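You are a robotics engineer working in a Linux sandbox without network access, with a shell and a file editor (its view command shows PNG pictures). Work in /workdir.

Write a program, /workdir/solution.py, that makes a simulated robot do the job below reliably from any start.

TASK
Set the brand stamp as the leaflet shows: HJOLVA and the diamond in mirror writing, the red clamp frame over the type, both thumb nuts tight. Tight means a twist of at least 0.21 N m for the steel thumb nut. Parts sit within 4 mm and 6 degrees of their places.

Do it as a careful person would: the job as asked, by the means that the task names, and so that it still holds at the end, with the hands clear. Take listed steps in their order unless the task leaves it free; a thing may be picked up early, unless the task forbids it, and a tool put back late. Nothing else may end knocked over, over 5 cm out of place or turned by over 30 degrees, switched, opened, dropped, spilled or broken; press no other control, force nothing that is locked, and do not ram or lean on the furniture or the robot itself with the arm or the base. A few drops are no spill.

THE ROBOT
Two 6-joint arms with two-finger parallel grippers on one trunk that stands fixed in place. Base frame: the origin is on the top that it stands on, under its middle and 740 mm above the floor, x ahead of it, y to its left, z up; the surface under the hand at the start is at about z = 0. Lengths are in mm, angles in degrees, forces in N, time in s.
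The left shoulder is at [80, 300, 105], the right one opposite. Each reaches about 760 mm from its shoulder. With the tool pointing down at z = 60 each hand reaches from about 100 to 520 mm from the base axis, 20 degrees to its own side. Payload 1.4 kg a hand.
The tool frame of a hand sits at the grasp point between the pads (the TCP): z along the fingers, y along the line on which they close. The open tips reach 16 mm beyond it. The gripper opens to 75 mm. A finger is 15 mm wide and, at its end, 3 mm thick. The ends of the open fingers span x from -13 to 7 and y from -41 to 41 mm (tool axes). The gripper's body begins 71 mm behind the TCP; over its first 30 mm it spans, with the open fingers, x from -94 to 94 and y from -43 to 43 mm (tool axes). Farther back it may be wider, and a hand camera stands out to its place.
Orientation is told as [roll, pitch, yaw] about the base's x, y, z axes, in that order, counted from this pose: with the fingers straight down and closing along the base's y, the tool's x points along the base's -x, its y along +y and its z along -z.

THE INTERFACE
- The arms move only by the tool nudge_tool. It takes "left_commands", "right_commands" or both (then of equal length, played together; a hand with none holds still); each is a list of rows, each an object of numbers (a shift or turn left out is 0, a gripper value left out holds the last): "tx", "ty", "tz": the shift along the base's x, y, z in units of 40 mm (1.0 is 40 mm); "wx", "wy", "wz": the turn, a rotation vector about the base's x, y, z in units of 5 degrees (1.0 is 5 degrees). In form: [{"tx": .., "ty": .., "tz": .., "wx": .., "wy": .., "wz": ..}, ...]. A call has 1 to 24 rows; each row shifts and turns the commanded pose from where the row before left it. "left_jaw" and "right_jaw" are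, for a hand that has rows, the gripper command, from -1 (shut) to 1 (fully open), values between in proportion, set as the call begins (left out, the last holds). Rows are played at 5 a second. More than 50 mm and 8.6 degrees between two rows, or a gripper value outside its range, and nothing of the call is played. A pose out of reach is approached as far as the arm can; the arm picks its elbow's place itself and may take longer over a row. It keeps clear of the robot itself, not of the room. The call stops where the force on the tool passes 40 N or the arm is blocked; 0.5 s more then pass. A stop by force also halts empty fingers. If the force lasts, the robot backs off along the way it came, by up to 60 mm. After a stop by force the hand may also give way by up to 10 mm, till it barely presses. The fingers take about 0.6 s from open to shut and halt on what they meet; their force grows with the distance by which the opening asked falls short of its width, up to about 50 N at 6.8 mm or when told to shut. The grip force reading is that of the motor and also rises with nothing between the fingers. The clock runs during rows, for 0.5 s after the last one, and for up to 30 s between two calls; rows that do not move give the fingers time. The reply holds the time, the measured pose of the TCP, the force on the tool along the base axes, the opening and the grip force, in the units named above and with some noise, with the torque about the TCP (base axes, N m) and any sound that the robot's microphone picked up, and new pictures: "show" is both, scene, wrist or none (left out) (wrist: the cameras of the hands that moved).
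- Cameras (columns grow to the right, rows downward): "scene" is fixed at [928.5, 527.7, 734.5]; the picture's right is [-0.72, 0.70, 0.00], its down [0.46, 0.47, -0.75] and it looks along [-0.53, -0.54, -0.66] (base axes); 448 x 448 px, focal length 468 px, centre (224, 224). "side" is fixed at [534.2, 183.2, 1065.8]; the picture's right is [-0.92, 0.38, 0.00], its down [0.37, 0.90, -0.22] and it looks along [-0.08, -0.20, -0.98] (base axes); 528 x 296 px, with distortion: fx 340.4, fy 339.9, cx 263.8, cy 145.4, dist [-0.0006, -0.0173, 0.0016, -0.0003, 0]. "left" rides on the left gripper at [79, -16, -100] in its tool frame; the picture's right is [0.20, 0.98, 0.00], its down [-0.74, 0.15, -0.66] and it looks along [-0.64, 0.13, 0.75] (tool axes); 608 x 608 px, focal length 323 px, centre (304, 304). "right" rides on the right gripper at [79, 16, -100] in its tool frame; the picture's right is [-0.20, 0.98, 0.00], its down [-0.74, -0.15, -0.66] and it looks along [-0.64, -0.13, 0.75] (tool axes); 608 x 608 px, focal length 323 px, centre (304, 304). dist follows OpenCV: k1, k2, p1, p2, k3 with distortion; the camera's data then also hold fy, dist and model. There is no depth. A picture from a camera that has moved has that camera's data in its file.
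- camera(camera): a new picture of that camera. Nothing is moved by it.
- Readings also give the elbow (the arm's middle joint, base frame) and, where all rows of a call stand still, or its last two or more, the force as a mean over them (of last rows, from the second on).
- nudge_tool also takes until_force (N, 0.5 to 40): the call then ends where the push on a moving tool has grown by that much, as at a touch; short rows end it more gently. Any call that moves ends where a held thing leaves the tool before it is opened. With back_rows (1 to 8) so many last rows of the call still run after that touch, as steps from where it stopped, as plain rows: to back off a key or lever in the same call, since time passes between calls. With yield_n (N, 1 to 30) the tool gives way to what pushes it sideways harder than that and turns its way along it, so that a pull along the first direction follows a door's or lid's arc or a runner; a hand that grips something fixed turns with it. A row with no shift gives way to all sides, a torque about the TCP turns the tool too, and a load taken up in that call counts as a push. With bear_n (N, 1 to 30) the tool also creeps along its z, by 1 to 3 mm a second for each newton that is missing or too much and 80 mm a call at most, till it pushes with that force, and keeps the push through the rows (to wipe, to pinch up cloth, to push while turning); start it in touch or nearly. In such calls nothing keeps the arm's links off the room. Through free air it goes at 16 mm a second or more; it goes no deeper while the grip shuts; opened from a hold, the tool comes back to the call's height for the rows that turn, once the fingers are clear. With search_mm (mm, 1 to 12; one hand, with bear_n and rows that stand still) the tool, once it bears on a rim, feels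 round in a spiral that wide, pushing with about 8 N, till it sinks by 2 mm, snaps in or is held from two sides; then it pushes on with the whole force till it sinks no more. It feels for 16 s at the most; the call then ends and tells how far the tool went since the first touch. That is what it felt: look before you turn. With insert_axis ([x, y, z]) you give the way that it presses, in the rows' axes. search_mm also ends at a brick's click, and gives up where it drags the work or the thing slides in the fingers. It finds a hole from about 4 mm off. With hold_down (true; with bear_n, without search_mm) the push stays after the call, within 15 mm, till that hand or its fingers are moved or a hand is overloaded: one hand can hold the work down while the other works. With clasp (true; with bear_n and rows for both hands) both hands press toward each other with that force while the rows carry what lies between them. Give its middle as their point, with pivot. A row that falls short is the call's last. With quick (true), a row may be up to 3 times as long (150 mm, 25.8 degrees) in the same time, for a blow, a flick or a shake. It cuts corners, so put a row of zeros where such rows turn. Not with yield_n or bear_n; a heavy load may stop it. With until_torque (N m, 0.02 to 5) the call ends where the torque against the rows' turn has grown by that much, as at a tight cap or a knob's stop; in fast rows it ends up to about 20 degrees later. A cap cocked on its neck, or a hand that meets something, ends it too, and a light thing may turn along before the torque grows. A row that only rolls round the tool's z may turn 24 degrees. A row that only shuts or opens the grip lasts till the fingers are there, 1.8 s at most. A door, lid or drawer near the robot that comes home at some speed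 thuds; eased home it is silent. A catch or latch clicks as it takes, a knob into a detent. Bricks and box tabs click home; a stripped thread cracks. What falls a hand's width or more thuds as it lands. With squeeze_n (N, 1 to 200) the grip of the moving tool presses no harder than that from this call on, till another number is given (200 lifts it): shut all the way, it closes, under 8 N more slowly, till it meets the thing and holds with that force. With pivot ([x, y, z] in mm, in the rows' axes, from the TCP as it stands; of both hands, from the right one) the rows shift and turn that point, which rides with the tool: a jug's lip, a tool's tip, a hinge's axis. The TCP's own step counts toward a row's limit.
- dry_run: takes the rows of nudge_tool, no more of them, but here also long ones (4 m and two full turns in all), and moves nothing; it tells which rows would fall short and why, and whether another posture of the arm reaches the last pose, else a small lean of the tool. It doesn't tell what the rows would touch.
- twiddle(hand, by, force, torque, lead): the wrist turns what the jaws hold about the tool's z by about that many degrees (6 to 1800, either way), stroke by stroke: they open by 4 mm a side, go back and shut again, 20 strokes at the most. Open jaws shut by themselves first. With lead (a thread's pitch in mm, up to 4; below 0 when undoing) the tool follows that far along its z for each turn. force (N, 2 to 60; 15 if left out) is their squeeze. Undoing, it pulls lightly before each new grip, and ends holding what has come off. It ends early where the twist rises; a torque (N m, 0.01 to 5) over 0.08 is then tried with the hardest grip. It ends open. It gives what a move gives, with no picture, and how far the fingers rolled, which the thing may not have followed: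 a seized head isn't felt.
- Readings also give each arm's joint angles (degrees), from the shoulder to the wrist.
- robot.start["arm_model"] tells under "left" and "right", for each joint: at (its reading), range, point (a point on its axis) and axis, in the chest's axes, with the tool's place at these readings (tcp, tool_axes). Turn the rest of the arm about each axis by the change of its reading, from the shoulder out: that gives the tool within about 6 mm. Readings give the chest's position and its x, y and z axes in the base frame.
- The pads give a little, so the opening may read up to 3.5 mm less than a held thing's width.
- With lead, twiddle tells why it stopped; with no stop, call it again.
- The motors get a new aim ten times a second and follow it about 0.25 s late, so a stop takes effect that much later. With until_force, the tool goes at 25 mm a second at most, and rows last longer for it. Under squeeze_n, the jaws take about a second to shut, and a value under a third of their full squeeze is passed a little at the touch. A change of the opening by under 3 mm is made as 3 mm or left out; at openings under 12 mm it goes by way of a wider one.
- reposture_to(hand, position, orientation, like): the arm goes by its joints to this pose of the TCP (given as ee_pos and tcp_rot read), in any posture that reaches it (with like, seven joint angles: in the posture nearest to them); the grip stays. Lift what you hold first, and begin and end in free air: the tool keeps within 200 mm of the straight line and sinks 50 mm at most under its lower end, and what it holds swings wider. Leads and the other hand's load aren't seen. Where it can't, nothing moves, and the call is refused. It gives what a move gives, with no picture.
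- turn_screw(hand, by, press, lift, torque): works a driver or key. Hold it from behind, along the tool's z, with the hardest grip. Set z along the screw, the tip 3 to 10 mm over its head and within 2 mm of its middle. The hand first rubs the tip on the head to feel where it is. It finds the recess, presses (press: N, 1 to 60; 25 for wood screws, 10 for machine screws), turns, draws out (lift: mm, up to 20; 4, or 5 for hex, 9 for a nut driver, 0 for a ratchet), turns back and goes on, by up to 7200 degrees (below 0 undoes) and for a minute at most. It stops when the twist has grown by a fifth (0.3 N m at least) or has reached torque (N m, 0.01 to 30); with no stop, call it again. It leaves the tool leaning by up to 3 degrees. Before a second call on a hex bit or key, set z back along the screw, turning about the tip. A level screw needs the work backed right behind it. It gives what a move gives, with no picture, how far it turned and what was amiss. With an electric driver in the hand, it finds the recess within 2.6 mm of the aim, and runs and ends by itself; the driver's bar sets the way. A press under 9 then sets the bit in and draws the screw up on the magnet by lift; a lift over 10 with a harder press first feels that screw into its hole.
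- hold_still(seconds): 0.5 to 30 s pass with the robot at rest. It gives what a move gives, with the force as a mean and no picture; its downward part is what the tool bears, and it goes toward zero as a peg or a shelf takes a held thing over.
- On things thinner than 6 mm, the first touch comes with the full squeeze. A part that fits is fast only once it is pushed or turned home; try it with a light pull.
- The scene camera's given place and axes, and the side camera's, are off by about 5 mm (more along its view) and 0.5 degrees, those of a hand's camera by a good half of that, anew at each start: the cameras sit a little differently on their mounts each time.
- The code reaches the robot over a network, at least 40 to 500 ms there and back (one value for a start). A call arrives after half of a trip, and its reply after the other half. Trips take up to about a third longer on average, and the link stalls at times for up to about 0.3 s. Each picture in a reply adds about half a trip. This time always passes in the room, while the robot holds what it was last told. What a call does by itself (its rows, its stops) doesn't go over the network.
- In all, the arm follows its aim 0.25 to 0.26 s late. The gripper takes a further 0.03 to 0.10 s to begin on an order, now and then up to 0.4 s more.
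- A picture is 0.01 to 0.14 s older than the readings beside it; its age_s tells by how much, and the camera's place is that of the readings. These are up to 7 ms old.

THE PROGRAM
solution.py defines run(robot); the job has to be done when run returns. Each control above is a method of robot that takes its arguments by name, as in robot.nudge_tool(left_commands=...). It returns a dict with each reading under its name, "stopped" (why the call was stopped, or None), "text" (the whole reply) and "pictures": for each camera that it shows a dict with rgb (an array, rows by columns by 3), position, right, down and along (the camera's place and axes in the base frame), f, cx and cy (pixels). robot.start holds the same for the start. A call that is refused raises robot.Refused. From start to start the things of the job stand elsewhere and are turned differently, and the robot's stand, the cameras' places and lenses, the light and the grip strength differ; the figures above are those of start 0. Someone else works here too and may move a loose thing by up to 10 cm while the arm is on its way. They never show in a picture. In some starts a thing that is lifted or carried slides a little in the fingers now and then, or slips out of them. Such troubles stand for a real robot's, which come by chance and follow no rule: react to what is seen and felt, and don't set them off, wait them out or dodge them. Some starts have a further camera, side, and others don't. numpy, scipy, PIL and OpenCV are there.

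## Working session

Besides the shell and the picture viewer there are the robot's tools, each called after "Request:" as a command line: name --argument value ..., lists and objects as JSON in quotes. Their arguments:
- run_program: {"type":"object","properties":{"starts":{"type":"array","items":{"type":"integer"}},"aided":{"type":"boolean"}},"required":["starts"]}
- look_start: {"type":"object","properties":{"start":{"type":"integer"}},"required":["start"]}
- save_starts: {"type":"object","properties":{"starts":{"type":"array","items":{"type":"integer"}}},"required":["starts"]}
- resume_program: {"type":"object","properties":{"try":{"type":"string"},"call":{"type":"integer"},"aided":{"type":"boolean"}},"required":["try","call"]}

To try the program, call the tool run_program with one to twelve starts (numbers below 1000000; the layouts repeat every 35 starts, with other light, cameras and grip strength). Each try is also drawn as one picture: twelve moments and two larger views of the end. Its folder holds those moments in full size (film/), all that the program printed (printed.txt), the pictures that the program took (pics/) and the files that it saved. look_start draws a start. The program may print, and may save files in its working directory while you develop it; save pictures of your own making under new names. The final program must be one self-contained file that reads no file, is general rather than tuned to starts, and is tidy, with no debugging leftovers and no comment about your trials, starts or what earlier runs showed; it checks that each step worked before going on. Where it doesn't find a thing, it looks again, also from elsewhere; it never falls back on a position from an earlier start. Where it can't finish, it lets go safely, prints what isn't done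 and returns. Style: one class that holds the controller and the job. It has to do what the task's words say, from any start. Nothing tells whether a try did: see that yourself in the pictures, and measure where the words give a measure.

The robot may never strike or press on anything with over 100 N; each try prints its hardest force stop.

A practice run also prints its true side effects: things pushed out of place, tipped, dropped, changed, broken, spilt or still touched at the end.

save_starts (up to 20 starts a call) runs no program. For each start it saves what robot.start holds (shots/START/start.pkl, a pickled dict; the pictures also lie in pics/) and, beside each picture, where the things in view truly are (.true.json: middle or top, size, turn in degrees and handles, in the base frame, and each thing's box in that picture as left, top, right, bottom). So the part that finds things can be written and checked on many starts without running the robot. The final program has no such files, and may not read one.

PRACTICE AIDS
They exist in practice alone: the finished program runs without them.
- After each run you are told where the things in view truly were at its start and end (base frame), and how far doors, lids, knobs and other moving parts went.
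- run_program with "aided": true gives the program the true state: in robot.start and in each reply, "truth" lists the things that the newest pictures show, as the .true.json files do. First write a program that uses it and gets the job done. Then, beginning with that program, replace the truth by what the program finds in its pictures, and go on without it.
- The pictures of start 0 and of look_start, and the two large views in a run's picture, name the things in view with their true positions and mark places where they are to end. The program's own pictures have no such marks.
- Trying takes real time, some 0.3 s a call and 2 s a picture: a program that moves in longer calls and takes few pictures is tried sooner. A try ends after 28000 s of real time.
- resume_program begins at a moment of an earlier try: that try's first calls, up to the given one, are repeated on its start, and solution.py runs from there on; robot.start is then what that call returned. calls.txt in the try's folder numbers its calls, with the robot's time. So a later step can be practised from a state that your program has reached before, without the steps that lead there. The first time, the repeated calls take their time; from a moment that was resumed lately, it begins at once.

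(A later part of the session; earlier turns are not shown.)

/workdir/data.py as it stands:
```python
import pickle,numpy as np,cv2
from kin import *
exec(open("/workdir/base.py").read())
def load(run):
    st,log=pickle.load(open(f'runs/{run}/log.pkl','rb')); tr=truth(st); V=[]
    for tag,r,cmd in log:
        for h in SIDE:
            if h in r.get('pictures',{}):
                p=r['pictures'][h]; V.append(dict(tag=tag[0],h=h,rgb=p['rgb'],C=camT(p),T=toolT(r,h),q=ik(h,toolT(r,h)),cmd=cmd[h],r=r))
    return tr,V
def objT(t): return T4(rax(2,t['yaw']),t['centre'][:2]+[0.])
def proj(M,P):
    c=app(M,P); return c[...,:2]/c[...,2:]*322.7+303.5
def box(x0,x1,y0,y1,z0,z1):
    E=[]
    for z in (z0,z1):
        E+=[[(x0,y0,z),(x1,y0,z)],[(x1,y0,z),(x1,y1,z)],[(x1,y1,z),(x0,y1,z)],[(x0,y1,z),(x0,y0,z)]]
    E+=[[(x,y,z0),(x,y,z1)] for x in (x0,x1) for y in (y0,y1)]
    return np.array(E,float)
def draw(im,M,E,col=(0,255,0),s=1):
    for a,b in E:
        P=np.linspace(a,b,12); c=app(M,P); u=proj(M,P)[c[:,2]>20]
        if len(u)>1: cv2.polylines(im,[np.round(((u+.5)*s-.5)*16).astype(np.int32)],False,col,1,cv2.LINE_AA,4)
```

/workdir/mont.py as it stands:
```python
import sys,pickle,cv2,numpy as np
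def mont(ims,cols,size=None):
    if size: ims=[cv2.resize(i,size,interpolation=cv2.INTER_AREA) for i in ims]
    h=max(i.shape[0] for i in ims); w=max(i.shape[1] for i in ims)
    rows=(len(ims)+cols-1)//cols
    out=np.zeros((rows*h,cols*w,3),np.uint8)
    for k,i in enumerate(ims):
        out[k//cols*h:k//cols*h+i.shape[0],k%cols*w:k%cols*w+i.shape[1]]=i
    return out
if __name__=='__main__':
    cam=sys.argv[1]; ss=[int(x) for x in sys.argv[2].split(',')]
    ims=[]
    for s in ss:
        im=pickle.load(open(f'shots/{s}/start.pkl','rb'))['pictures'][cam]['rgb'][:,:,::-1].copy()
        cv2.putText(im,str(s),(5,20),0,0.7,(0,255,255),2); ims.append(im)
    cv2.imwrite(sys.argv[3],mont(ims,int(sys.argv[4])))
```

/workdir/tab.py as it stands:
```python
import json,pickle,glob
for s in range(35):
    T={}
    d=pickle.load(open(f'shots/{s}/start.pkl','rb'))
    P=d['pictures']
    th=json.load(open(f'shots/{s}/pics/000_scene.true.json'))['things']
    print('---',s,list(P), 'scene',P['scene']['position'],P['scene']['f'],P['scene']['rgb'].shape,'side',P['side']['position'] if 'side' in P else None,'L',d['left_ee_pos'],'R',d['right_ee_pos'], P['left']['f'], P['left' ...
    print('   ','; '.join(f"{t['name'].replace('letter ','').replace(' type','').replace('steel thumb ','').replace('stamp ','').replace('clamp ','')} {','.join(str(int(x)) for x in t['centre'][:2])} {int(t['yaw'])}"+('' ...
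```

```bash
cd /workdir; cat vis.py; cat prep.py prep2.py
```

```text
# ---------------------------------------------------------------- shapes
FOCAL, CENTRE = 322.7, 303.5
TABLE, DARK, YELLOW, BRASS, RED, STEEL, INK = range(7)
COLOUR = np.array([[140, 140, 140], [42, 46, 58], [191, 161, 45], [160, 135, 75],
                   [130, 12, 10], [100, 105, 125], [23, 22, 45]], float)
INK_Z = 34.5, 36.0


def contrast_table():
    """For each pair of materials, the colour direction in which their common edge shows."""
    step = COLOUR[None] - COLOUR[:, None]
    for m in (YELLOW, BRASS, RED, STEEL):
        step[TABLE, m] -= step[TABLE, m].mean()
        step[m, TABLE] = -step[TABLE, m]
    step[TABLE, STEEL] *= 4
    step[STEEL, TABLE] *= 4
    size = np.maximum(np.linalg.norm(step, axis=-1, keepdims=True), 1)
    step /= size
    step[TABLE, STEEL] *= 2.5
    step[STEEL, TABLE] *= 2.5
    return step


CONTRAST = contrast_table()


class Shape:
    """A part made of boxes, upright cylinders and a raised glyph, in its own frame."""

    def __init__(self, boxes=(), cylinders=(), glyph=()):
        self.boxes = np.array(boxes, float).reshape(-1, 7)
        self.cylinders = np.array(cylinders, float).reshape(-1, 6)
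        self.glyph = [np.array(loop, float) for loop in glyph]
        lines = []
        for x0, x1, y0, y1, z0, z1, _ in self.boxes:
            lines += [[(x0, y, z), (x1, y, z)] for y in (y0, y1) for z in (z0, z1)]
            lines += [[(x, y0, z), (x, y1, z)] for x in (x0, x1) for z in (z0, z1)]
            lines += [[(x, y, z0), (x, y, z1)] for x in (x0, x1) for y in (y0, y1)]
        for loop in self.glyph:
            lines += [[(*a, z), (*b, z)] for a, b in zip(loop, np.roll(loop, -1, 0)) for z in INK_Z]
        for x, y, r, z0, z1, _ in self.cylinders:
            ring = arc(x, y, r, r, 0, 360, 17 if r < 8 else 41)
            lines += [[(*a, z), (*b, z)] for a, b in zip(ring, ring[1:]) for z in ({z1} if z1 - z0 < 1 else {z0, z1})]
        self.lines = np.array(lines, float)
        self.low, self.high = self.lines.min((0, 1)), self.lines.max((0, 1))
        self.middle, self.radius = (self.low + self.high) / 2, norm(self.high - self.low) / 2
        if self.glyph:
            self.ink = np.zeros((641, 641), np.uint8)
            cv2.fillPoly(self.ink, [np.round(loop * 320 + 5120).astype(np.int32) for loop in self.glyph], 1, shift=4)

    def samples(self, eye, step):
        """Points and directions along all edges, spaced by the angle `step` as seen from `eye`."""
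        lines = [self.lines]
        for x, y, r, z0, z1, _ in self.cylinders:
            toward = np.arctan2(eye[1] - y, eye[0] - x)
            spread = np.arccos(min(1, r / np.hypot(eye[1] - y, eye[0] - x)))
            lines += [[[(x + r * np.cos(a), y + r * np.sin(a), z) for z in (z0, z1)]]
                      for a in (toward - spread, toward + spread) if z1 - z0 >= 1]
        lines = np.concatenate(lines)
        along = lines[:, 1] - lines[:, 0]
        count = np.clip(norm(along) / (step * norm(lines.mean(1) - eye)), 1, 70).astype(int)
        i = np.repeat(np.arange(len(lines)), count)
        t = (np.arange(len(i)) - (np.cumsum(count) - count)[i] + .5) / count[i]
        return lines[i, 0] + t[:, None] * along[i], unit(along)[i]

    def cast(self, eye, rays):
        """Depth, material and face of the first hit of each ray."""
        rays = np.where(np.abs(rays) < 1e-9, 1e-9, rays)
        hits = []
        for box in self.boxes:
            a, b = (box[0:6:2] - eye) / rays, (box[1:6:2] - eye) / rays
            enter = np.minimum(a, b)
            hits.append((enter.max(1), enter.max(1) < np.maximum(a, b).min(1), box[6], enter.argmax(1)))
        for x, y, r, z0, z1, material in self.cylinders:
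            off = eye[:2] - [x, y]
            a, b = (rays[:, :2] ** 2).sum(1), rays[:, :2] @ off
            root = np.sqrt(np.maximum(b * b - a * (off @ off - r * r), 0))
            caps = (np.array([[z0], [z1]]) - eye[2]) / rays[:, 2]
            t = np.maximum((-b - root) / a, caps.min(0))
            hits.append((t, t < np.minimum((root - b) / a, caps.max(0)), material, np.where(t > caps.min(0), 3, 2)))
        for z in (INK_Z[0] + .01, INK_Z[1]) if self.glyph else ():
            t = (z - eye[2]) / rays[:, 2]
            x, y = np.clip(np.round((eye[:2] + t[:, None] * rays[:, :2]) * 20 + 320), 0, 640).astype(int).T
            hits.append((t, self.ink[y, x] > 0, INK, np.full(len(rays), 2)))
        depth = np.array([np.where(hit & (t > 0), t, np.inf) for t, hit, _, _ in hits])
        first, every = depth.argmin(0), np.arange(len(rays))
        return depth[first, every], np.array([h[2] for h in hits], int)[first], np.array([h[3] for h in hits])[first, every]


def arc(x, y, a, b, start, end, count):
    return [(x + a * np.cos(t), y + b * np.sin(t)) for t in np.radians(np.linspace(start, end, count))]


def mirrored(half):
    return half + [(-x, y) for x, y in half[::-1] if x]


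def type_shape(width, *glyph):
    w = width / 2
    return Shape([(-w, w, -17, 17, 0, 7.8, BRASS), (-w, w, -13, 13, 7.8, INK_Z[0], BRASS)], glyph=glyph)


WIDTH = {"diamond": 18, "A": 29, "V": 26, "L": 22, "O": 28, "J": 20, "H": 25}
GLYPH = {
    "diamond": [mirrored([(0, 9.7), (7.1, 0), (0, -9.7)])],
    "A": [mirrored([(3.4, 10.7), (12.8, -10.7), (6.6, -10.7), (4.9, -7)]), mirrored([(0, 4.4), (3.1, -2.8)])],
    "V": [mirrored([(0, -3.9), (5.3, 10.65), (11.2, 10.65), (3.2, -10.65)])],
    "L": [[(3.2, 10.6), (9.1, 10.6), (9.1, -10.6), (-9.1, -10.6), (-9.1, -6.2), (3.2, -6.2)]],
    "O": [arc(0, 0, 12.25, 10.7, 0, 342, 20), arc(0, 0, 6.1, 6.5, 0, 336, 15)],
    "J": [[(-2.1, 10.55), (-8.3, 10.55)] + arc(-.15, -4.35, 8.15, 6.45, 180, 360, 9) + arc(.1, -4.35, 2.15, 1.9, 360, 180, 5)],
    "H": [mirrored([(4.9, 2.35), (4.9, 10.7), (10.75, 10.7), (10.75, -10.7), (4.9, -10.7), (4.9, -2.35)])],
}
SHAPE = {name: type_shape(WIDTH[name], *GLYPH[name]) for name in WIDTH}
SHAPE["chase"] = Shape(
    [(-142, 142, 17.3, 37.5, 0, 18, DARK), (-142, 142, -37.5, -17.3, 0, 18, DARK),
     (-142, -85.3, -17.3, 17.3, 0, 18, DARK), (85.3, 142, -17.3, 17.3, 0, 18, DARK),
     (-85.3, 85.3, -17.3, 17.3, 0, 10, DARK), (-110.3, 110.3, -38.5, -30.6, 4.8, 18.3, YELLOW)],
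    [(x, 0, 3.9, 18, 38.6, STEEL) for x in (-120, 120)])
SHAPE["frame"] = Shape(
    [(-136, 136, 13.6, 27, 0, 9, RED), (-136, 136, -27, -13.6, 0, 9, RED),
     (-136, -86, -13.6, 13.6, 0, 9, RED), (86, 136, -13.6, 13.6, 0, 9, RED)],
    [(x, 0, 4.6, 9, 9.02, DARK) for x in (-120, 120)])
SHAPE["nut 1"] = SHAPE["nut 2"] = Shape(cylinders=[(0, 0, 14, 0, 12, STEEL), (0, 0, 4.4, 12, 12.02, INK)])


# ---------------------------------------------------------------- edge fitting
def project(points):
    return points[..., :2] / np.maximum(points[..., 2:], 1e-3) * FOCAL + CENTRE


def rays_of(pixels):
    return np.concatenate([(pixels - CENTRE) / FOCAL, np.ones_like(pixels[..., :1], float)], -1)


def cast(scene, pixels):
    """What each pixel would show of a scene of (shape, pose in the camera) pairs."""
    rays = rays_of(pixels)
    depth, material, face = np.full(len(rays), 1e5), np.full(len(rays), TABLE), np.full(len(rays), -1)
    for shape, pose in scene:
        near = np.nonzero(norm(np.cross(rays, app(pose, shape.middle))) < shape.radius * norm(rays))[0]
        if len(near):
            back = inv(pose)
            t, m, f = shape.cast(back[:3, 3], rays[near] @ back[:3, :3].T)
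            first = t < depth[near]
            depth[near[first]], material[near[first]], face[near[first]] = t[first], m[first], f[first]
    return depth, material, face


def visible_edges(shape, pose, free, others=(), step=4, gap=2.5):
    """Edge points in view: their places on the part, normals in the picture and materials on both sides."""
    points, along = shape.samples(inv(pose)[:3, 3], step / FOCAL)
    seen = app(pose, points)
    pixels = project(seen)
    tangent = project(app(pose, points + .1 * along)) - pixels
    ok = (seen[:, 2] > 25) & (np.abs(pixels - CENTRE) < 299).all(1) & (norm(tangent) * seen[:, 2] > .02 * FOCAL)
    ok[ok] = free[pixels[ok, 1].astype(int), pixels[ok, 0].astype(int)]
    points, seen, pixels, normal = points[ok], seen[ok], pixels[ok], unit(tangent[ok])[:, ::-1] * [-1, 1]
    probes = np.vstack([pixels + k * normal for k in (-gap, -.3, .3, gap)])
    z, m, f = (a.reshape(4, -1) for a in cast([(shape, pose), *others], probes))
    ok = (np.abs(np.minimum(z[1], z[2]) - seen[:, 2]) < 1.5) & (m[0] == m[1]) & (m[2] == m[3])
    ok &= (m[1] != m[2]) | ((f[0] == f[1]) & (f[2] == f[3]) & ((f[1] != f[2]) | (np.abs(z[1] - z[2]) > 3)))
    return points[ok], normal[ok], m[1][ok], m[2][ok]


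def lookup(image, pixels):
    x, y = np.moveaxis(pixels.astype(np.float32), -1, 0)
    return cv2.remap(image, x, y, cv2.INTER_LINEAR, borderMode=cv2.BORDER_REPLICATE)


def edge_profiles(image, pixels, normal, a, b, reach):
    """How strongly the expected edge shows at each offset across it."""
    offsets = np.arange(-reach - 1, reach + 1.01, .5)
    line = pixels[:, None] + offsets[:, None] * normal[:, None]
    colours = sum(lookup(image, line + k * normal[:, None, ::-1] * [1, -1]) for k in (-1.3, 0, 1.3)) / 3
    slope = colours[:, 4:] - colours[:, :-4]
    signed = np.maximum((slope * CONTRAST[a, b][:, None]).sum(-1), 0)
    return offsets[2:-2], np.where((a == b)[:, None], norm(slope), signed)


def nearest_peaks(offsets, profile, expected, width):
    peak = np.zeros_like(profile)
    peak[:, 1:-1] = profile[:, 1:-1] * ((profile[:, 1:-1] >= profile[:, :-2]) & (profile[:, 1:-1] > profile[:, 2:]))
    j = np.clip((peak * np.exp(-.5 * ((offsets - expected[:, None]) / width) ** 2)).argmax(1), 1, len(offsets) - 2)
    i = np.arange(len(j))
    left, top, right = profile[i, j - 1], profile[i, j], profile[i, j + 1]
    return offsets[j] + np.clip(.25 * (left - right) / np.minimum(left - 2 * top + right, -1e-6), -.5, .5), peak[i, j]


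Fit = namedtuple("Fit", "pose info quality count points weights")


def fit_edges(image, shape, pose, prior, free, others=(), reaches=(8, 4, 2.5)):
    """Moves a part's pose in the camera until its edges lie on the picture's. `prior` holds it back."""
    start = pose
    for reach in reaches:
        points, normal, a, b = visible_edges(shape, pose, free, others)
        if (a != b).sum() < 8:
            return None
        trust = np.where(a == b, .2, 1) * np.where((points[:, 2] < .1) & (a + b == DARK + TABLE), .1, 1)
        first = project(app(pose, points))
        offsets, profile = edge_profiles(image, first, normal, a, b, reach + 1)
        for k in (1, .7, .5, .35):
            seen = app(pose, points)
            now = ((project(seen) - first) * normal).sum(1)
            found, strength = nearest_peaks(offsets, profile, now, reach * k)
            miss = found - now
            weights = trust * strength ** 2 / (strength ** 2 + 200) / (1 + (miss / (.35 * reach * k + .4)) ** 2)
            grad = np.c_[normal, -(normal * seen[:, :2]).sum(1) / seen[:, 2]] * (FOCAL / seen[:, 2:]) @ pose[:3, :3]
            jac = np.c_[grad, np.cross(points, grad)]
            info = (jac.T * weights) @ jac
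            pose = pose @ twist(np.linalg.solve(info + prior, jac.T @ (weights * miss) - prior @ untwist(inv(start) @ pose)))
    good = (np.abs(miss) < 1.3) & (strength > 9)
    clear = trust == 1
    return Fit(pose, info, good[clear].mean() if clear.any() else 0., int(clear.sum()), points, good)
from data import *
from fit import *
from mont import mont
from scipy.optimize import least_squares
np.set_printoptions(precision=2,suppress=True,linewidth=170)
NAMES=['diamond','a','v','l','o','j','h'];WID=dict(zip(NAMES,(18,29,26,22,28,20,25)))
def balance(rgb,C,free):
    uv=np.mgrid[4:608:8,4:608:8].reshape(2,-1).T;d=np.c_[(uv-CX)/F,np.ones(len(uv))]@C[:3,:3].T
    p=C[:3,3]-d*C[2,3]/np.minimum(d[:,2:],-1e-3);ok=free[uv[:,1],uv[:,0]]&(p[:,0]>0)&(p[:,0]<530)&(np.abs(p[:,1])<500)
    px=rgb[uv[ok,1],uv[ok,0]].astype(float);px=px[px.min(1)>.75*np.percentile(px.min(1),80)]
    return cv2.GaussianBlur(rgb.astype(np.float32),(0,0),.6)*(COL[0]/np.median(px,0)).astype(np.float32)
def coarse(img,sh,M,free,rng=6,n=17,blur=3,step=8,roll=True):
    E=edges(sh,M,(),free,step=step,gap=1);k=E['a']!=E['b'];E={n:E[n][k] for n in 'Pnab'}
    if k.sum()<10: return M
    sm=cv2.GaussianBlur(img,(0,0),blur);gx,gy=cv2.Sobel(sm,-1,1,0)/8,cv2.Sobel(sm,-1,0,1)/8
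    d=COL[E['b']]-COL[E['a']];d/=np.linalg.norm(d,axis=1)[:,None]
    a=np.linspace(-rng,rng,n);W=np.radians(np.stack(np.meshgrid(a,a,a if roll else [0]),-1).reshape(-1,3))
    u=proj(app(M,E['P'])@rv(W).transpose(0,2,1)).astype(np.float32)
    g=[(cv2.remap(a,u[...,0],u[...,1],cv2.INTER_LINEAR)*d).sum(-1) for a in (gx,gy)]
    sc=np.tanh((g[0]*E['n'][:,0]+g[1]*E['n'][:,1])/10).mean(1)
    return T4(rv(W[sc.argmax()]),[0,0,0])@M
RUNS=('006_start6','006_start16','006_start25')
def camof(h,q,x): return fk(h,q+x[:6])@MOUNT[h]@twist(x[6:12]*[1,1,1,.0175,.0175,.0175])
from data import *
from fit import handmask
from mont import mont
from scipy.optimize import least_squares
exec(open('/workdir/vis.py').read())
np.set_printoptions(precision=2,suppress=True,linewidth=170)
NM={'diamond':'diamond','a':'A','v':'V','l':'L','o':'O','j':'J','h':'H','chase':'chase','frame':'frame','nut1':'nut 1','nut2':'nut 2'}
def camof(h,q,x): return fk(h,q+x[:6])@MOUNT[h]@twist(x[6:12]*[1,1,1,.0175,.0175,.0175])
def align(img,scene,free,rng=4,n=17,blur=2.5):
    P=[];N=[];D=[]
    for k,(sh,M) in enumerate(scene):
        p,nn,a,b=visible_edges(sh,M,free,scene[:k]+scene[k+1:],step=8,gap=1);s=a!=b;P.append(app(M,p[s]));N.append(nn[s]);D.append(CONTRAST[a[s],b[s]])
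    P,N,D=map(np.vstack,(P,N,D))
    if len(P)<10: return np.eye(4)
    if len(P)>300: i=np.linspace(0,len(P)-1,300).astype(int);P,N,D=P[i],N[i],D[i]
    sm=cv2.GaussianBlur(img,(0,0),blur);gx,gy=cv2.Sobel(sm,-1,1,0)/8,cv2.Sobel(sm,-1,0,1)/8
    a=np.linspace(-rng,rng,n);W=np.radians(np.stack(np.meshgrid(a,a,a[::2]),-1).reshape(-1,3))
    u=project(P@rv(W).transpose(0,2,1));sc=np.tanh(sum((lookup(g,u)*D).sum(-1)*N[:,k] for k,g in enumerate((gx,gy)))/6).mean(1)
    return T4(rv(W[sc.argmax()]),[0,0,0])
def showf(img,fits,sc=2):
    im=cv2.resize(np.clip(img,0,255).astype(np.uint8)[:,:,::-1],None,fx=sc,fy=sc,interpolation=cv2.INTER_CUBIC)
    for f in fits:
        for u,w in zip(project(app(f.pose,f.points)),f.weights):
            cv2.circle(im,tuple(np.round(((u+.5)*sc-.5)*16).astype(int)),12,(0,255,0) if w else (255,0,255),-1,cv2.LINE_AA,4)
    return im
def soften(f,shape):
    """measurement covariance in the part's twist"""
    eye=inv(f.pose)[:3,3]-shape.middle;d=norm(eye);r=eye/d
    C=np.linalg.inv(f.info/(1+f.count/60)+np.diag([1e-3]*3+[1e-1]*3))*.5
    C[:3,:3]+=np.outer(r,r)*(d*d/FOCAL*.15/min(shape.radius,60))**2+np.eye(3)*(d/FOCAL*.2)**2
    return np.linalg.cholesky(np.linalg.inv(C)).T
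```

```bash
cd /workdir; cat e3.py; cat t5.py; cat t9.py; cat data.py; python3 tab.py
```

```text
BODY=np.array([[0,40,16],[0,-40,16],[95,0,-100],[95,0,-80],[-94,43,-71],[-94,-43,-71],[0,70,-71],[0,-70,-71],[-44,0,-170.]])
def run(robot):
    x=X(robot); tr=truth(robot.start); rng=np.random.default_rng(1)
    L=tr['leaflet']; Li=inv(T4(rax(2,L['yaw']),L['centre']))
    def safe(h,Q):
        P=app(fk(h,Q),BODY)
        l=app(Li,P.reshape(-1,3)).reshape(P.shape)
        ok=(P[...,2].min(-1)>62)&(np.hypot(P[...,0],P[...,1]).min(-1)>130)
        return ok&((l[...,1]<-130+np.clip(P[...,2],0,265)*.3).all(-1))&(P[...,0].min(-1)>90)
    park={h:np.array([35*SIDE[h],-15,105,70,0,0.]) for h in SIDE}
    for h in SIDE: x.goq(h,park[h])
    for h in SIDE:
        Q=rng.uniform([-75,-30,20,0,-45,-112],[75,70,140,85,45,112],(200000,6)); Q=Q[safe(h,Q)]
        C=inv(fk(h,Q)@MOUNT[h]); views=[]
        for n,t in tr.items():
            if n in ('leaflet','trial roll'): continue
            big=n in('chase','frame')
            pts=np.array([t['centre']],float)
            if big: pts=pts+np.array([[-1],[1]])*rax(2,t['yaw'])[:,0]*140
            c=app(C,pts); u=c[...,:2]/c[...,2:]*323+304; d=np.linalg.norm(c,axis=-1).mean(-1)
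            ok=((c[...,2]>0)&(u[...,0]>(20 if big else 130))&(u[...,0]<(588 if big else 480))&(u[...,1]>(30 if big else 80))&(u[...,1]<(260 if big else 190))).all(-1)
            ok&=d<(340 if big else 200)
            idx=np.nonzero(ok)[0]
            if len(idx)<30: continue
            k={'chase':12,'frame':3,'nut1':1,'nut2':1}.get(n,3)
            sel=[idx[0]]
            for _ in range(k-1): sel.append(idx[np.argmax(np.min([np.linalg.norm((Q[idx]-Q[j])*[2,1,1,1,1,.7],axis=1) for j in sel],0))])
            views+=[(n,Q[j]) for j in sel]
        print(h,len(views))
        mid=np.array([-30*SIDE[h],-5,85,75,0,0.])
        while views:
            j=int(np.argmin([np.abs(q-x.cmd[h]).max() for n,q in views])); n,q=views.pop(j)
            if not safe(h,np.linspace(x.cmd[h],q,30)).all():
                if not safe(h,np.linspace(mid,q,30)).all() or not safe(h,np.linspace(mid,x.cmd[h],30)).all(): print('skip',n); continue
                x.goq(h,mid)
            x.goq(h,q,tail=5,show='wrist',tag=n)
        x.goq(h,mid); x.goq(h,park[h])
    x.save()
from data import *
from fit import *
from scipy.optimize import least_squares
np.set_printoptions(precision=2,suppress=True,linewidth=170)
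VV=pickle.load(open('chasefits.pkl','rb'))
def grav(h,q):
    Fr=frames(h,q); m=[1.24,.85,.46,.35,.6]; c=[[0,0,132],[120,0,50],[55,0,25],[0,0,0],[70,0,-10]]
    ax=[2,1,1,1,2,0];tau=np.zeros(6)
    for j in range(6):
        for k in range(max(j,1),6):
            p=app(Fr[k],np.array(c[k-1],float))-Fr[j][:3,3]
            tau[j]+=np.cross(p/1000,[0,0,-9.81*m[k-1]])@Fr[j][:3,ax[j]]
    return tau
for v in VV: v['g']=grav(v['h'],v['q'])
if __name__=='__main__':
  for run in ('006_start6','006_start16','006_start25'):
    for h in SIDE:
        V=[v for v in VV if v['run']==run and v['h']==h]
        print(run,h)
        if run=='006_start6':
          for v in V:
            Tt=v['O']@inv(v['M'])@inv(MOUNT[h]); print(v['q'].round(0),'dq',ik(h,Tt)-v['q'],'dp',(Tt-v['T'])[:3,3].round(1),'camdiff',(v['C']-v['T']@MOUNT[h])[:3,3].round(1))
        for name in ('off','off+g','off+g+dir'):
            def res(x):
                R=[]
                for v in V:
                    dq=x[:6].copy()
                    if 'g' in name: dq+=x[15:21]*v['g']
                    if 'dir' in name: dq+=x[21:27]*np.tanh((v['cmd']-v['q'])/.3)
                    Mp=inv(fk(h,v['q']+dq)@MOUNT[h]@twist(x[6:12]*[1,1,1,.0175,.0175,.0175]))@v['O']@twist(np.r_[x[12:14],0,0,0,x[14]*.0175])
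                    e=untwist(inv(Mp)@v['M']);R.append(e*[1,1,1,57.3*3,57.3*3,57.3*3])
                return np.r_[np.ravel(R),x/np.r_[[10]*6,3,3,3,.5,.5,.5,.5,.5,.5,[5]*12]*.5]
            s=least_squares(res,np.zeros(27));r=s.fun[:-27].reshape(-1,6)
            print('  ',name,'rms',np.sqrt((r**2).mean(0))/[1,1,1,3,3,3],'off',s.x[:6],'mount',s.x[6:12],'g',s.x[15:21] if 'g' in name else '','dir',s.x[21:] if 'dir' in name else '')
from prep2 import *
ALL=pickle.load(open('all.pkl','rb'));OUT={}
for run,(tr,V) in ALL.items():
    O={NM[n]:objT(t) for n,t in tr.items() if n in NM};O['chase']=O['chase']@twist(np.array([0,.5,0,0,0,0]))
    for v in V: v['C2']=v['C1']
    for rnd in range(3):
        for v in V:
            img=v['img'].astype(np.float32)*np.float32([140/150,140/143,140/125]);Ci=inv(v['C2'])
            if rnd==0: Ci=align(img,[(SHAPE[n],Ci@O[n]) for n in O],v['free'],5,21)@Ci
            v['fits']={}
            for n in O:
                M=Ci@O[n]
                if norm(M[:3,3])>450: continue
                f=fit_edges(img,SHAPE[n],M,np.diag([.05]*3+[1e3]*3),v['free'],[(SHAPE[k],Ci@O[k]) for k in O if k!=n],(10,6,3,2.5) if rnd==0 else (4,2.5))
                if f and f.quality>.6 and f.count>20: v['fits'][n]=(f,soften(f,SHAPE[n]))
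            v['C2']=inv(Ci)
        # Gauss-Newton on free cameras + planar objects
        names=list(O);O0={NM[n]:objT(t) for n,t in tr.items() if n in NM}
        for it in range(6):
            N=6*len(V)+3*len(O);H=np.zeros((N,N));b=np.zeros(N);chi=[]
            for i,v in enumerate(V):
                H[6*i:6*i+6,6*i:6*i+6]+=np.diag([1/20**2]*3+[1/.1**2]*3)
                for n,(f,L) in v['fits'].items():
                    k=6*len(V)+3*names.index(n);fn=lambda d:L@untwist(inv(inv(v['C2']@twist(d[:6]))@O[n]@twist(np.r_[d[6:8],0,0,0,d[8]]))@f.pose)
                    r=fn(np.zeros(9));Jm=np.array([(r-fn(d))/1e-4 for d in np.eye(9)*1e-4]).T;w=1/(1+r@r/12);ix=np.r_[6*i:6*i+6,k:k+3];chi.append(r@r)
                    H[np.ix_(ix,ix)]+=w*Jm.T@Jm;b[ix]+=w*Jm.T@r
            for j,n in enumerate(names):
                k=6*len(V)+3*j;e=untwist(inv(O[n])@O0[n])[[0,1,5]];W=np.array([1/.5**2,1/.5**2,1/.005**2]);H[k:k+3,k:k+3]+=np.diag(W);b[k:k+3]+=W*e
            d=np.linalg.solve(H,b)
            for i,v in enumerate(V): v['C2']=v['C2']@twist(d[6*i:6*i+6]);v['H']=H[6*i:6*i+6,6*i:6*i+6]
            for j,n in enumerate(names): k=6*len(V)+3*j;O[n]=O[n]@twist(np.r_[d[k:k+2],0,0,0,d[k+2]])
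        print(run,rnd,len(chi),np.percentile(chi,[25,50,75,90]),np.mean([len(v['fits']) for v in V]))
    print({n:untwist(inv(O0[n])@O[n])[[0,1,5]]*[1,1,57.3] for n in O})
    OUT[run]=[{k:v[k] for k in ('h','q','cmd','C','T','C2','H')}|{'n':len(v['fits'])} for v in V]
    if run=='006_start6': cv2.imwrite('v/a.png',mont([showf(v['img'],[f for f,L in v['fits'].values()],1.4)[:520] for v in V[5::14]],2))
pickle.dump(OUT,open('cams.pkl','wb'))
import pickle,numpy as np,cv2
from kin import *
exec(open("/workdir/base.py").read())
def load(run):
    st,log=pickle.load(open(f'runs/{run}/log.pkl','rb')); tr=truth(st); V=[]
    for tag,r,cmd in log:
        for h in SIDE:
            if h in r.get('pictures',{}):
                p=r['pictures'][h]; V.append(dict(tag=tag[0],h=h,rgb=p['rgb'],C=camT(p),T=toolT(r,h),q=ik(h,toolT(r,h)),cmd=cmd[h],r=r))
    return tr,V
def objT(t): return T4(rax(2,t['yaw']),t['centre'][:2]+[0.])
def proj(M,P):
    c=app(M,P); return c[...,:2]/c[...,2:]*322.7+303.5
def box(x0,x1,y0,y1,z0,z1):
    E=[]
    for z in (z0,z1):
        E+=[[(x0,y0,z),(x1,y0,z)],[(x1,y0,z),(x1,y1,z)],[(x1,y1,z),(x0,y1,z)],[(x0,y1,z),(x0,y0,z)]]
    E+=[[(x,y,z0),(x,y,z1)] for x in (x0,x1) for y in (y0,y1)]
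    return np.array(E,float)
def draw(im,M,E,col=(0,255,0),s=1):
    for a,b in E:
        P=np.linspace(a,b,12); c=app(M,P); u=proj(M,P)[c[:,2]>20]
        if len(u)>1: cv2.polylines(im,[np.round(((u+.5)*s-.5)*16).astype(np.int32)],False,col,1,cv2.LINE_AA,4)
--- 0 ['scene', 'right', 'left', 'side'] scene [928.5 527.7 734.5] 468.1 (448, 448, 3) side [ 534.2  183.2 1065.8] L [397.9, 292.9, 113.4] R [389.0, -219.8, 121.8] 322.7 (608, 608, 3)
    chase 644,-152 -10; diamond 263,-133 11; a 594,17 -3; v 550,146 -149; l 37,-141 -72; o 656,87 -126; j 403,-183 174; h 367,-99 -84; frame 368,87 -1; nut 474,-45 -89; nut 80,0 -148; leaflet 411,-351 -177
--- 1 ['scene', 'right', 'left', 'side'] scene [-382.  -876.9  824. ] 615.4 (448, 448, 3) side [ 137.8  -52.5 1087.5] L [396.5, 292.5, 112.7] R [398.3, -294.7, 121.1] 322.7 (608, 608, 3)
    chase 382,43 -90; diamond 333,-362 -162; a 447,-221 70; v 373,314 -141; l 193,-100 11; o 266,228 29; j 478,-9 32; h 422,411 -152; frame 138,94 3; nut 395,253 80; nut 229,13 83; trial roll 690,-500 -130; leaflet 657,20 -88
--- 2 ['scene', 'right', 'left', 'side'] scene [555.8 516.1 922.3] 506.9 (448, 448, 3) side [  10.  -164.  1058.1] L [396.7, 292.9, 104.8] R [398.5, -293.7, 123.2] 322.7 (608, 608, 3)
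    chase 394,69 -104; diamond 522,-272 -174; a 396,-156 30; v 308,320 -150; l 270,-275 -60; o 514,51 23; j 161,38 -109; h 374,277 160; frame 270,1 91; nut 416,389 24; nut 340,-169 -106; leaflet 649,109 -90; trial roll 690,-500 -130
--- 3 ['scene', 'right', 'left', 'side'] scene [957.6 361.1 765.3] 522.7 (448, 448, 3) side [356.  240.3 985.8] L [398.9, 293.1, 112.8] R [387.1, -220.1, 122.5] 322.7 (608, 608, 3)
    chase 659,14 0; diamond 438,-39 -40; a 359,-159 90; v 565,-192 90; l 189,-114 -115; o 522,-119 -151; j 152,-2 7; h 477,-205 80; frame 247,93 -170; nut 474,20 103; nut 274,-27 -165; leaflet 444,-352 -177
--- 4 ['scene', 'right', 'left', 'side'] scene [-213.4 -508.6  703.2] 450.9 (448, 448, 3) side [  33.9  194.2 1062.8] L [398.2, 293.6, 113.3] R [398.0, -294.6, 121.6] 322.7 (608, 608, 3)
    chase 323,69 -96; diamond 480,-113 -116; a 131,-28 92; v 450,219 147; l 257,-133 89; o 344,479 -51; j 447,-4 53; h 160,365 -56; frame 215,100 -90; nut 427,149 -117; nut 333,-118 -60; leaflet 591,145 -89; trial roll 640,-450 -130
--- 5 ['scene', 'right', 'left', 'side'] scene [569.8 623.2 799. ] 463.5 (448, 448, 3) side [ 108.4   29.6 1037.4] L [265.5, 468.5, 113.0] R [399.0, -294.2, 121.4] 322.7 (608, 608, 3)
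    chase 397,107 -94; diamond 315,-132 168; a 450,-196 150; v 355,469 71; l 425,-137 -71; o 436,357 73; j 233,-108 64; h 480,292 -14; frame 212,207 116; nut 238,404 -88; nut 304,-33 86; trial roll 690,-400 -130
--- 6 ['scene', 'right', 'left', 'side'] scene [  61.1 -541.3  816.9] 576.5 (448, 448, 3) side [ 107.7  134.6 1067.6] L [397.1, 293.5, 112.7] R [397.5, -293.4, 121.3] 322.7 (608, 608, 3)
    chase 380,50 -90; diamond 266,-260 -70; a 434,-257 130; v 295,182 155; l 332,-306 -96; o 292,436 149; j 429,-143 175; h 494,80 -2; frame 136,90 -92; nut 482,158 -22; nut 229,-32 117; leaflet 638,63 -93; trial roll 690,-500 -130
--- 7 ['scene', 'right', 'left', 'side'] scene [ -75.3 -373.2  927.6] 539.6 (448, 448, 3) side [ 279.   197.4 1109. ] L [198.8, 521.5, 112.5] R [398.3, -293.9, 122.1] 322.7 (608, 608, 3)
    chase 401,241 -92; diamond 184,120 176; a 165,-92 -175; v 156,412 -150; l 238,-41 81; o 403,502 108; j 399,-111 102; h 459,495 151; frame 292,221 -87; nut 310,416 151; nut 222,243 -174; trial roll 690,-350 -130
--- 8 ['scene', 'right', 'left', 'side'] scene [-93.9 633.7 824.8] 455.4 (448, 448, 3) side [  57.3  -70.3 1082. ] L [398.2, 292.9, 109.4] R [399.2, -294.0, 121.6] 322.7 (608, 608, 3)
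    chase 170,29 -110; diamond 311,-224 126; a 498,-282 153; v 279,365 -102; l 400,-141 47; o 168,391 -48; j 373,-218 118; h 341,220 59; frame 362,42 -72; nut 371,362 -112; nut 180,-241 77; leaflet 638,96 -85; trial roll 690,-500 -130
--- 9 ['scene', 'right', 'left', 'side'] scene [ 589.9 -444.1  785.2] 405.5 (448, 448, 3) side [  90.7   46.  1033.3] L [398.3, 293.4, 115.1] R [398.0, -293.5, 122.6] 322.7 (608, 608, 3)
    chase 387,56 89; diamond 173,-14 66; a 301,-131 -129; v 321,408 102; l 463,-101 73; o 479,7 -153; j 174,-120 -47; h 497,156 72; frame 190,224 91; nut 300,66 53; nut 493,-185 107; leaflet 649,97 -92; trial roll 690,-500 -130
--- 10 ['scene', 'right', 'left', 'side'] scene [ 743.7 -369.9  829.5] 531.8 (448, 448, 3) side [  82.  -333.3 1263.3] L [387.0, 220.4, 123.3] R [398.4, -294.3, 122.0] 322.7 (608, 608, 3)
    chase 306,83 -10; diamond 609,161 -134; a 491,114 -154; v 123,-9 56; l 662,88 -136; o 406,-121 29; j 467,197 -175; h 113,86 -18; frame 376,-34 -1; nut 297,187 -18; nut 461,-179 -131; leaflet 478,340 -4
--- 11 ['scene', 'right', 'left', 'side'] scene [-251.2  669.3 1101.6] 615.4 (448, 448, 3) side [   4.7 -110.1  993.7] L [398.3, 293.3, 114.4] R [397.9, -293.0, 122.1] 322.7 (608, 608, 3)
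    chase 412,20 81; diamond 268,-130 -153; a 420,-251 -48; v 388,377 148; l 328,-228 -140; o 386,252 -37; j 198,-81 153; h 462,270 -6; frame 273,122 -95; nut 172,323 74; nut 157,8 116; leaflet 614,17 -86; trial roll 690,-500 -130
--- 12 ['scene', 'right', 'left', 'side'] scene [-695.5 -201.9  920.8] 615.4 (448, 448, 3) side [  79.2  186.5 1082.3] L [398.2, 294.1, 125.4] R [306.0, -294.2, 124.7] 322.7 (608, 608, 3)
    chase 406,97 -138; diamond 269,-71 -34; a 248,183 84; v 587,144 -123; l 500,57 -156; o 452,355 117; j 184,246 55; h 605,234 -83; frame 320,147 -137; nut 450,272 88; nut 162,-63 -169; trial roll 276,-488 -175; leaflet 577,-84 -137
--- 13 ['scene', 'right', 'left', 'side'] scene [-132.5 -262.   845.2] 556.9 (448, 448, 3) side [ 400.1 -147.8 1344.1] L [397.1, 292.6, 112.8] R [399.2, -293.8, 121.3] 322.7 (608, 608, 3)
    chase 366,59 -97; diamond 313,-233 -176; a 448,-149 -150; v 181,286 50; l 173,-8 124; o 423,265 -25; j 364,-136 -10; h 370,352 -95; frame 246,47 -89; nut 321,269 -19; nut 106,-82 164; leaflet 629,107 -98
--- 14 ['scene', 'right', 'left', 'side'] scene [-612.2 -219.5  805. ] 615.4 (448, 448, 3) side [ 313.4  304.3 1010.5] L [397.6, 294.3, 112.7] R [398.7, -293.3, 121.5] 322.7 (608, 608, 3)
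    chase 462,139 -141; diamond 245,262 -119; a 252,-26 -87; v 501,359 -82; l 159,3 63; o 312,237 71; j 333,-84 -28; h 611,134 -2; frame 362,188 -133; nut 380,396 -130; nut 238,-158 80; leaflet 665,-37 -133
--- 15 ['scene', 'right', 'left', 'side'] scene [ 330.6 1159.7 1101.6] 615.4 (448, 448, 3) side [ 132.8  286.4 1114.8] L [398.3, 292.8, 110.3] R [398.8, -293.9, 121.4] 322.7 (608, 608, 3)
    chase 402,132 -139; diamond 393,-150 107; a 185,207 53; v 518,394 -41; l 194,76 -125; o 288,205 -74; j 244,19 -49; h 666,320 54; frame 423,464 -112; nut 571,156 -14; nut 295,-17 125; trial roll 276,-488 -175; leaflet 634,-16 -128
--- 16 ['scene', 'right', 'left', 'side'] scene [582.1 486.1 815.6] 491.8 (448, 448, 3) side [ 44.6 -54.7 982.9] L [398.5, 293.1, 117.5] R [398.6, -293.8, 124.9] 322.7 (608, 608, 3)
    chase 370,32 94; diamond 476,-67 41; a 471,7 28; v 332,288 -40; l 489,107 -52; o 127,239 -13; j 340,-212 41; h 422,315 -128; frame 251,63 -87; nut 161,341 -25; nut 182,-78 -22; leaflet 643,61 -92; trial roll 690,-500 -130
--- 17 ['scene', 'right', 'left', 'side'] scene [ 640.5 -518.3  759.8] 541.8 (448, 448, 3) side [-43.8  -7.7 957.9] L [398.3, 292.3, 113.2] R [398.4, -293.2, 121.2] 322.7 (608, 608, 3)
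    chase 391,23 -86; diamond 113,0 -107; a 297,-324 159; v 411,305 -108; l 144,-244 -93; o 209,193 -109; j 374,-295 -141; h 206,-7 158; frame 279,102 -93; nut 504,207 77; nut 490,52 62; leaflet 649,-24 -91; trial roll 690,-500 -130
--- 18 ['scene', 'right', 'left', 'side'] scene [988.1 372.7 740.6] 413.6 (448, 448, 3) side [332.7 381.2 970. ] L [398.1, 293.6, 122.2] R [387.7, -219.7, 121.9] 322.7 (608, 608, 3)
    chase 400,-69 -177; diamond 197,-14 -97; a 449,-167 19; v 641,20 111; l 156,-72 61; o 627,-172 38; j 396,-224 73; h 689,-93 -18; frame 348,164 -150; nut 573,103 3; nut 350,-162 154; leaflet 396,-359 180
--- 19 ['scene', 'right', 'left', 'side'] scene [ 668.8 -383.6  792. ] 504.6 (448, 448, 3) side [  90.2  -58.4 1026.2] L [395.2, 293.4, 118.1] R [399.0, -293.1, 121.2] 322.7 (608, 608, 3)
    chase 371,111 -100; diamond 472,-65 154; a 542,-155 -75; v 169,265 -69; l 403,-145 94; o 273,273 170; j 305,-179 112; h 476,158 178; frame 205,73 -73; nut 325,450 -112; nut 107,-88 19; leaflet 618,127 -90; trial roll 690,-450 -130
--- 20 ['scene', 'right', 'left', 'side'] scene [-461.7 -792.  1308.3] 615.4 (448, 448, 3) side [ 70.4  -4.8 996.6] L [397.9, 293.3, 113.1] R [398.8, -293.4, 121.1] 322.7 (608, 608, 3)
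    chase 390,14 -86; diamond 478,16 37; a 313,-232 53; v 399,394 -70; l 195,-160 -29; o 341,333 31; j 305,-150 158; h 431,214 131; frame 247,226 -175; nut 471,102 -83; nut 390,-238 -25; leaflet 638,41 -85; trial roll 690,-500 -130
--- 21 ['scene', 'right', 'left', 'side'] scene [-118.6 -338.6  877. ] 517.9 (448, 448, 3) side [ 360.8  379.7 1375.7] L [397.0, 293.0, 116.9] R [397.1, -293.4, 123.6] 322.7 (608, 608, 3)
    chase 386,114 89; diamond 482,-33 -142; a 407,-101 -54; v 251,335 -22; l 380,-160 -52; o 436,434 148; j 227,-189 -8; h 328,425 -133; frame 181,92 -107; nut 456,367 -156; nut 297,99 -140; leaflet 636,115 -88; trial roll 690,-450 -130
--- 22 ['scene', 'right', 'left', 'side'] scene [  99.7 -421.1  851.3] 484.2 (448, 448, 3) side [ 461.    78.6 1007.9] L [398.8, 292.4, 112.3] R [398.7, -294.2, 121.0] 322.7 (608, 608, 3)
    chase 367,104 90; diamond 593,-95 -28; a 268,-54 131; v 196,169 -4; l 297,-137 35; o 213,356 -95; j 460,131 -19; h 159,263 -53; frame 277,156 -90; nut 364,307 -50; nut 185,25 117; leaflet 652,178 -88; trial roll 690,-400 -130
--- 23 ['scene', 'right', 'left', 'side'] scene [1051.   661.   994.2] 615.4 (448, 448, 3) side [426.4 198.5 996.1] L [397.8, 293.3, 116.2] R [299.9, -242.3, 124.8] 322.7 (608, 608, 3)
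    chase 470,-158 -167; diamond 337,-55 22; a 525,104 -49; v 711,42 129; l 203,-61 75; o 489,-44 166; j 208,64 -48; h 377,122 38; frame 447,25 -180; nut 701,-141 -57; nut 244,-149 168; leaflet 454,-353 -177; trial roll -100,-390 140
--- 24 ['scene', 'right', 'left', 'side'] scene [-140.4 -383.8  815.1] 486.0 (448, 448, 3) side [ 120.8  111.9 1042.5] L [396.7, 293.1, 112.4] R [398.1, -293.7, 120.7] 322.7 (608, 608, 3)
    chase 441,222 -77; diamond 234,-15 -7; a 396,-350 57; v 374,-62 -28; l 309,-76 -119; o 298,198 -178; j 493,-71 89; h 441,1 117; frame 343,-195 8; nut 273,411 -142; nut 267,-353 -162; leaflet 648,45 -94
--- 25 ['scene', 'right', 'left', 'side'] scene [  -12.1 -1044.8  1368.6] 615.4 (448, 448, 3) side [ -23.4  227.2 1369. ] L [398.5, 293.4, 113.6] R [398.5, -293.7, 121.2] 322.7 (608, 608, 3)
    chase 394,94 -85; diamond 345,-319 -12; a 316,-133 144; v 258,154 103; l 498,111 -82; o 322,366 -32; j 314,-221 -54; h 261,412 -98; frame 210,-28 102; nut 478,374 23; nut 434,-98 32; leaflet 649,32 -88; trial roll 690,-500 -130
--- 26 ['scene', 'right', 'left', 'side'] scene [-281.1  319.9  672.7] 505.4 (448, 448, 3) side [ 103.4 -357.4 1389.3] L [306.0, 293.1, 124.9] R [397.9, -293.1, 122.4] 322.7 (608, 608, 3)
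    chase 400,37 132; diamond 329,-9 -125; a 480,-214 -152; v 179,-51 85; l 612,-351 -21; o 59,129 -18; j 407,-209 94; h 219,84 90; frame 380,-328 -52; nut 148,39 -30; nut 586,-184 -117; leaflet 573,127 -49
--- 27 ['scene', 'right', 'left', 'side'] scene [-282.8 1261.6 1143. ] 615.4 (448, 448, 3) side [-107.7   84.8 1017.8] L [398.5, 293.2, 113.3] R [397.4, -294.4, 122.1] 322.7 (608, 608, 3)
    chase 330,50 -90; diamond 438,-5 -104; a 396,-245 -11; v 183,288 -123; l 475,107 -29; o 92,18 54; j 104,-167 -102; h 293,261 -177; frame 219,16 -78; nut 312,394 9; nut 236,-354 -93; leaflet 610,138 -89; trial roll 640,-500 -130
--- 28 ['scene', 'right', 'left', 'side'] scene [ 647.7  700.9 1045.5] 615.4 (448, 448, 3) side [-25.  -39.7 994.1] L [398.0, 294.2, 109.0] R [398.1, -294.2, 125.4] 322.7 (608, 608, 3)
    chase 363,50 -84; diamond 207,-125 60; a 330,-172 55; v 459,39 158; l 316,-277 124; o 328,273 107; j 155,4 23; h 457,116 -174; frame 265,50 -90; nut 185,160 -137; nut 485,-201 -82; leaflet 609,62 -88; trial roll 690,-500 -130
--- 29 ['scene', 'right', 'left', 'side'] scene [-1026.3   -92.5  1064.7] 615.4 (448, 448, 3) side [ 514.7  250.1 1436. ] L [398.1, 293.0, 113.1] R [398.7, -293.9, 121.3] 322.7 (608, 608, 3)
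    chase 438,115 -134; diamond 161,225 18; a 427,-30 108; v 495,13 -77; l 245,137 -167; o 681,208 -24; j 251,-20 152; h 592,156 42; frame 409,368 -169; nut 542,307 -87; nut 287,-121 -36; trial roll 276,-488 -175; leaflet 653,-38 -139
--- 30 ['scene', 'right', 'left', 'side'] scene [-274.3 -190.8  720.2] 556.6 (448, 448, 3) side [ 317.4  519.4 1353. ] L [398.4, 293.0, 124.1] R [306.1, -294.1, 125.4] 322.7 (608, 608, 3)
    chase 491,56 -124; diamond 261,-4 -167; a 304,-56 149; v 645,199 -12; l 206,69 117; o 537,390 -138; j 151,-19 0; h 313,268 -28; frame 375,153 -118; nut 314,400 -27; nut 209,-90 -12; trial roll 276,-488 -175; leaflet 566,-155 -135
--- 31 ['scene', 'right', 'left', 'side'] scene [-419.6  893.4 1338.4] 615.4 (448, 448, 3) side [ 109.    35.5 1039.3] L [397.0, 293.2, 112.3] R [398.7, -293.6, 121.2] 322.7 (608, 608, 3)
    chase 406,71 -90; diamond 348,-362 49; a 529,-185 -59; v 314,296 131; l 236,-135 28; o 151,192 -84; j 170,-217 -9; h 492,196 133; frame 276,44 -101; nut 170,54 163; nut 138,-134 -58; leaflet 640,75 -91; trial roll 690,-500 -130
--- 32 ['scene', 'right', 'left', 'side'] scene [1244.9  178.5  622.2] 508.5 (448, 448, 3) side [ 321.3  258.8 1019.8] L [397.6, 293.3, 113.2] R [388.6, -220.1, 121.6] 322.7 (608, 608, 3)
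    chase 404,-84 -169; diamond 181,-223 -41; a 322,-198 38; v 535,208 -173; l 472,147 -37; o 748,-2 2; j 197,-144 -103; h 644,-176 122; frame 452,30 180; nut 799,131 37; nut 222,158 -15; leaflet 455,-356 -178
--- 33 ['scene', 'right', 'left', 'side'] scene [-138.6 -402.4  856.6] 537.0 (448, 448, 3) side [  62.3  182.7 1013.3] L [396.5, 293.6, 109.8] R [398.2, -293.1, 121.1] 322.7 (608, 608, 3)
    chase 371,27 -92; diamond 311,-310 -140; a 149,-66 177; v 469,112 41; l 466,-109 -76; o 381,226 -75; j 207,-123 168; h 467,267 -138; frame 232,119 -95; nut 420,322 -82; nut 280,-124 41; leaflet 624,47 -85; trial roll 690,-500 -130
--- 34 ['scene', 'right', 'left', 'side'] scene [1108.9  445.4  633.3] 372.4 (448, 448, 3) side [ 350.   214.5 1078.6] L [397.0, 293.1, 113.4] R [387.7, -220.1, 122.0] 322.7 (608, 608, 3)
    chase 468,-94 -174; diamond 277,-245 -9; a 137,-32 86; v 588,-191 -37; l 124,-116 -98; o 676,-93 -76; j 370,179 14; h 598,107 135; frame 505,24 176; nut 466,152 122; nut 242,128 -18; leaflet 571,-342 -178
```

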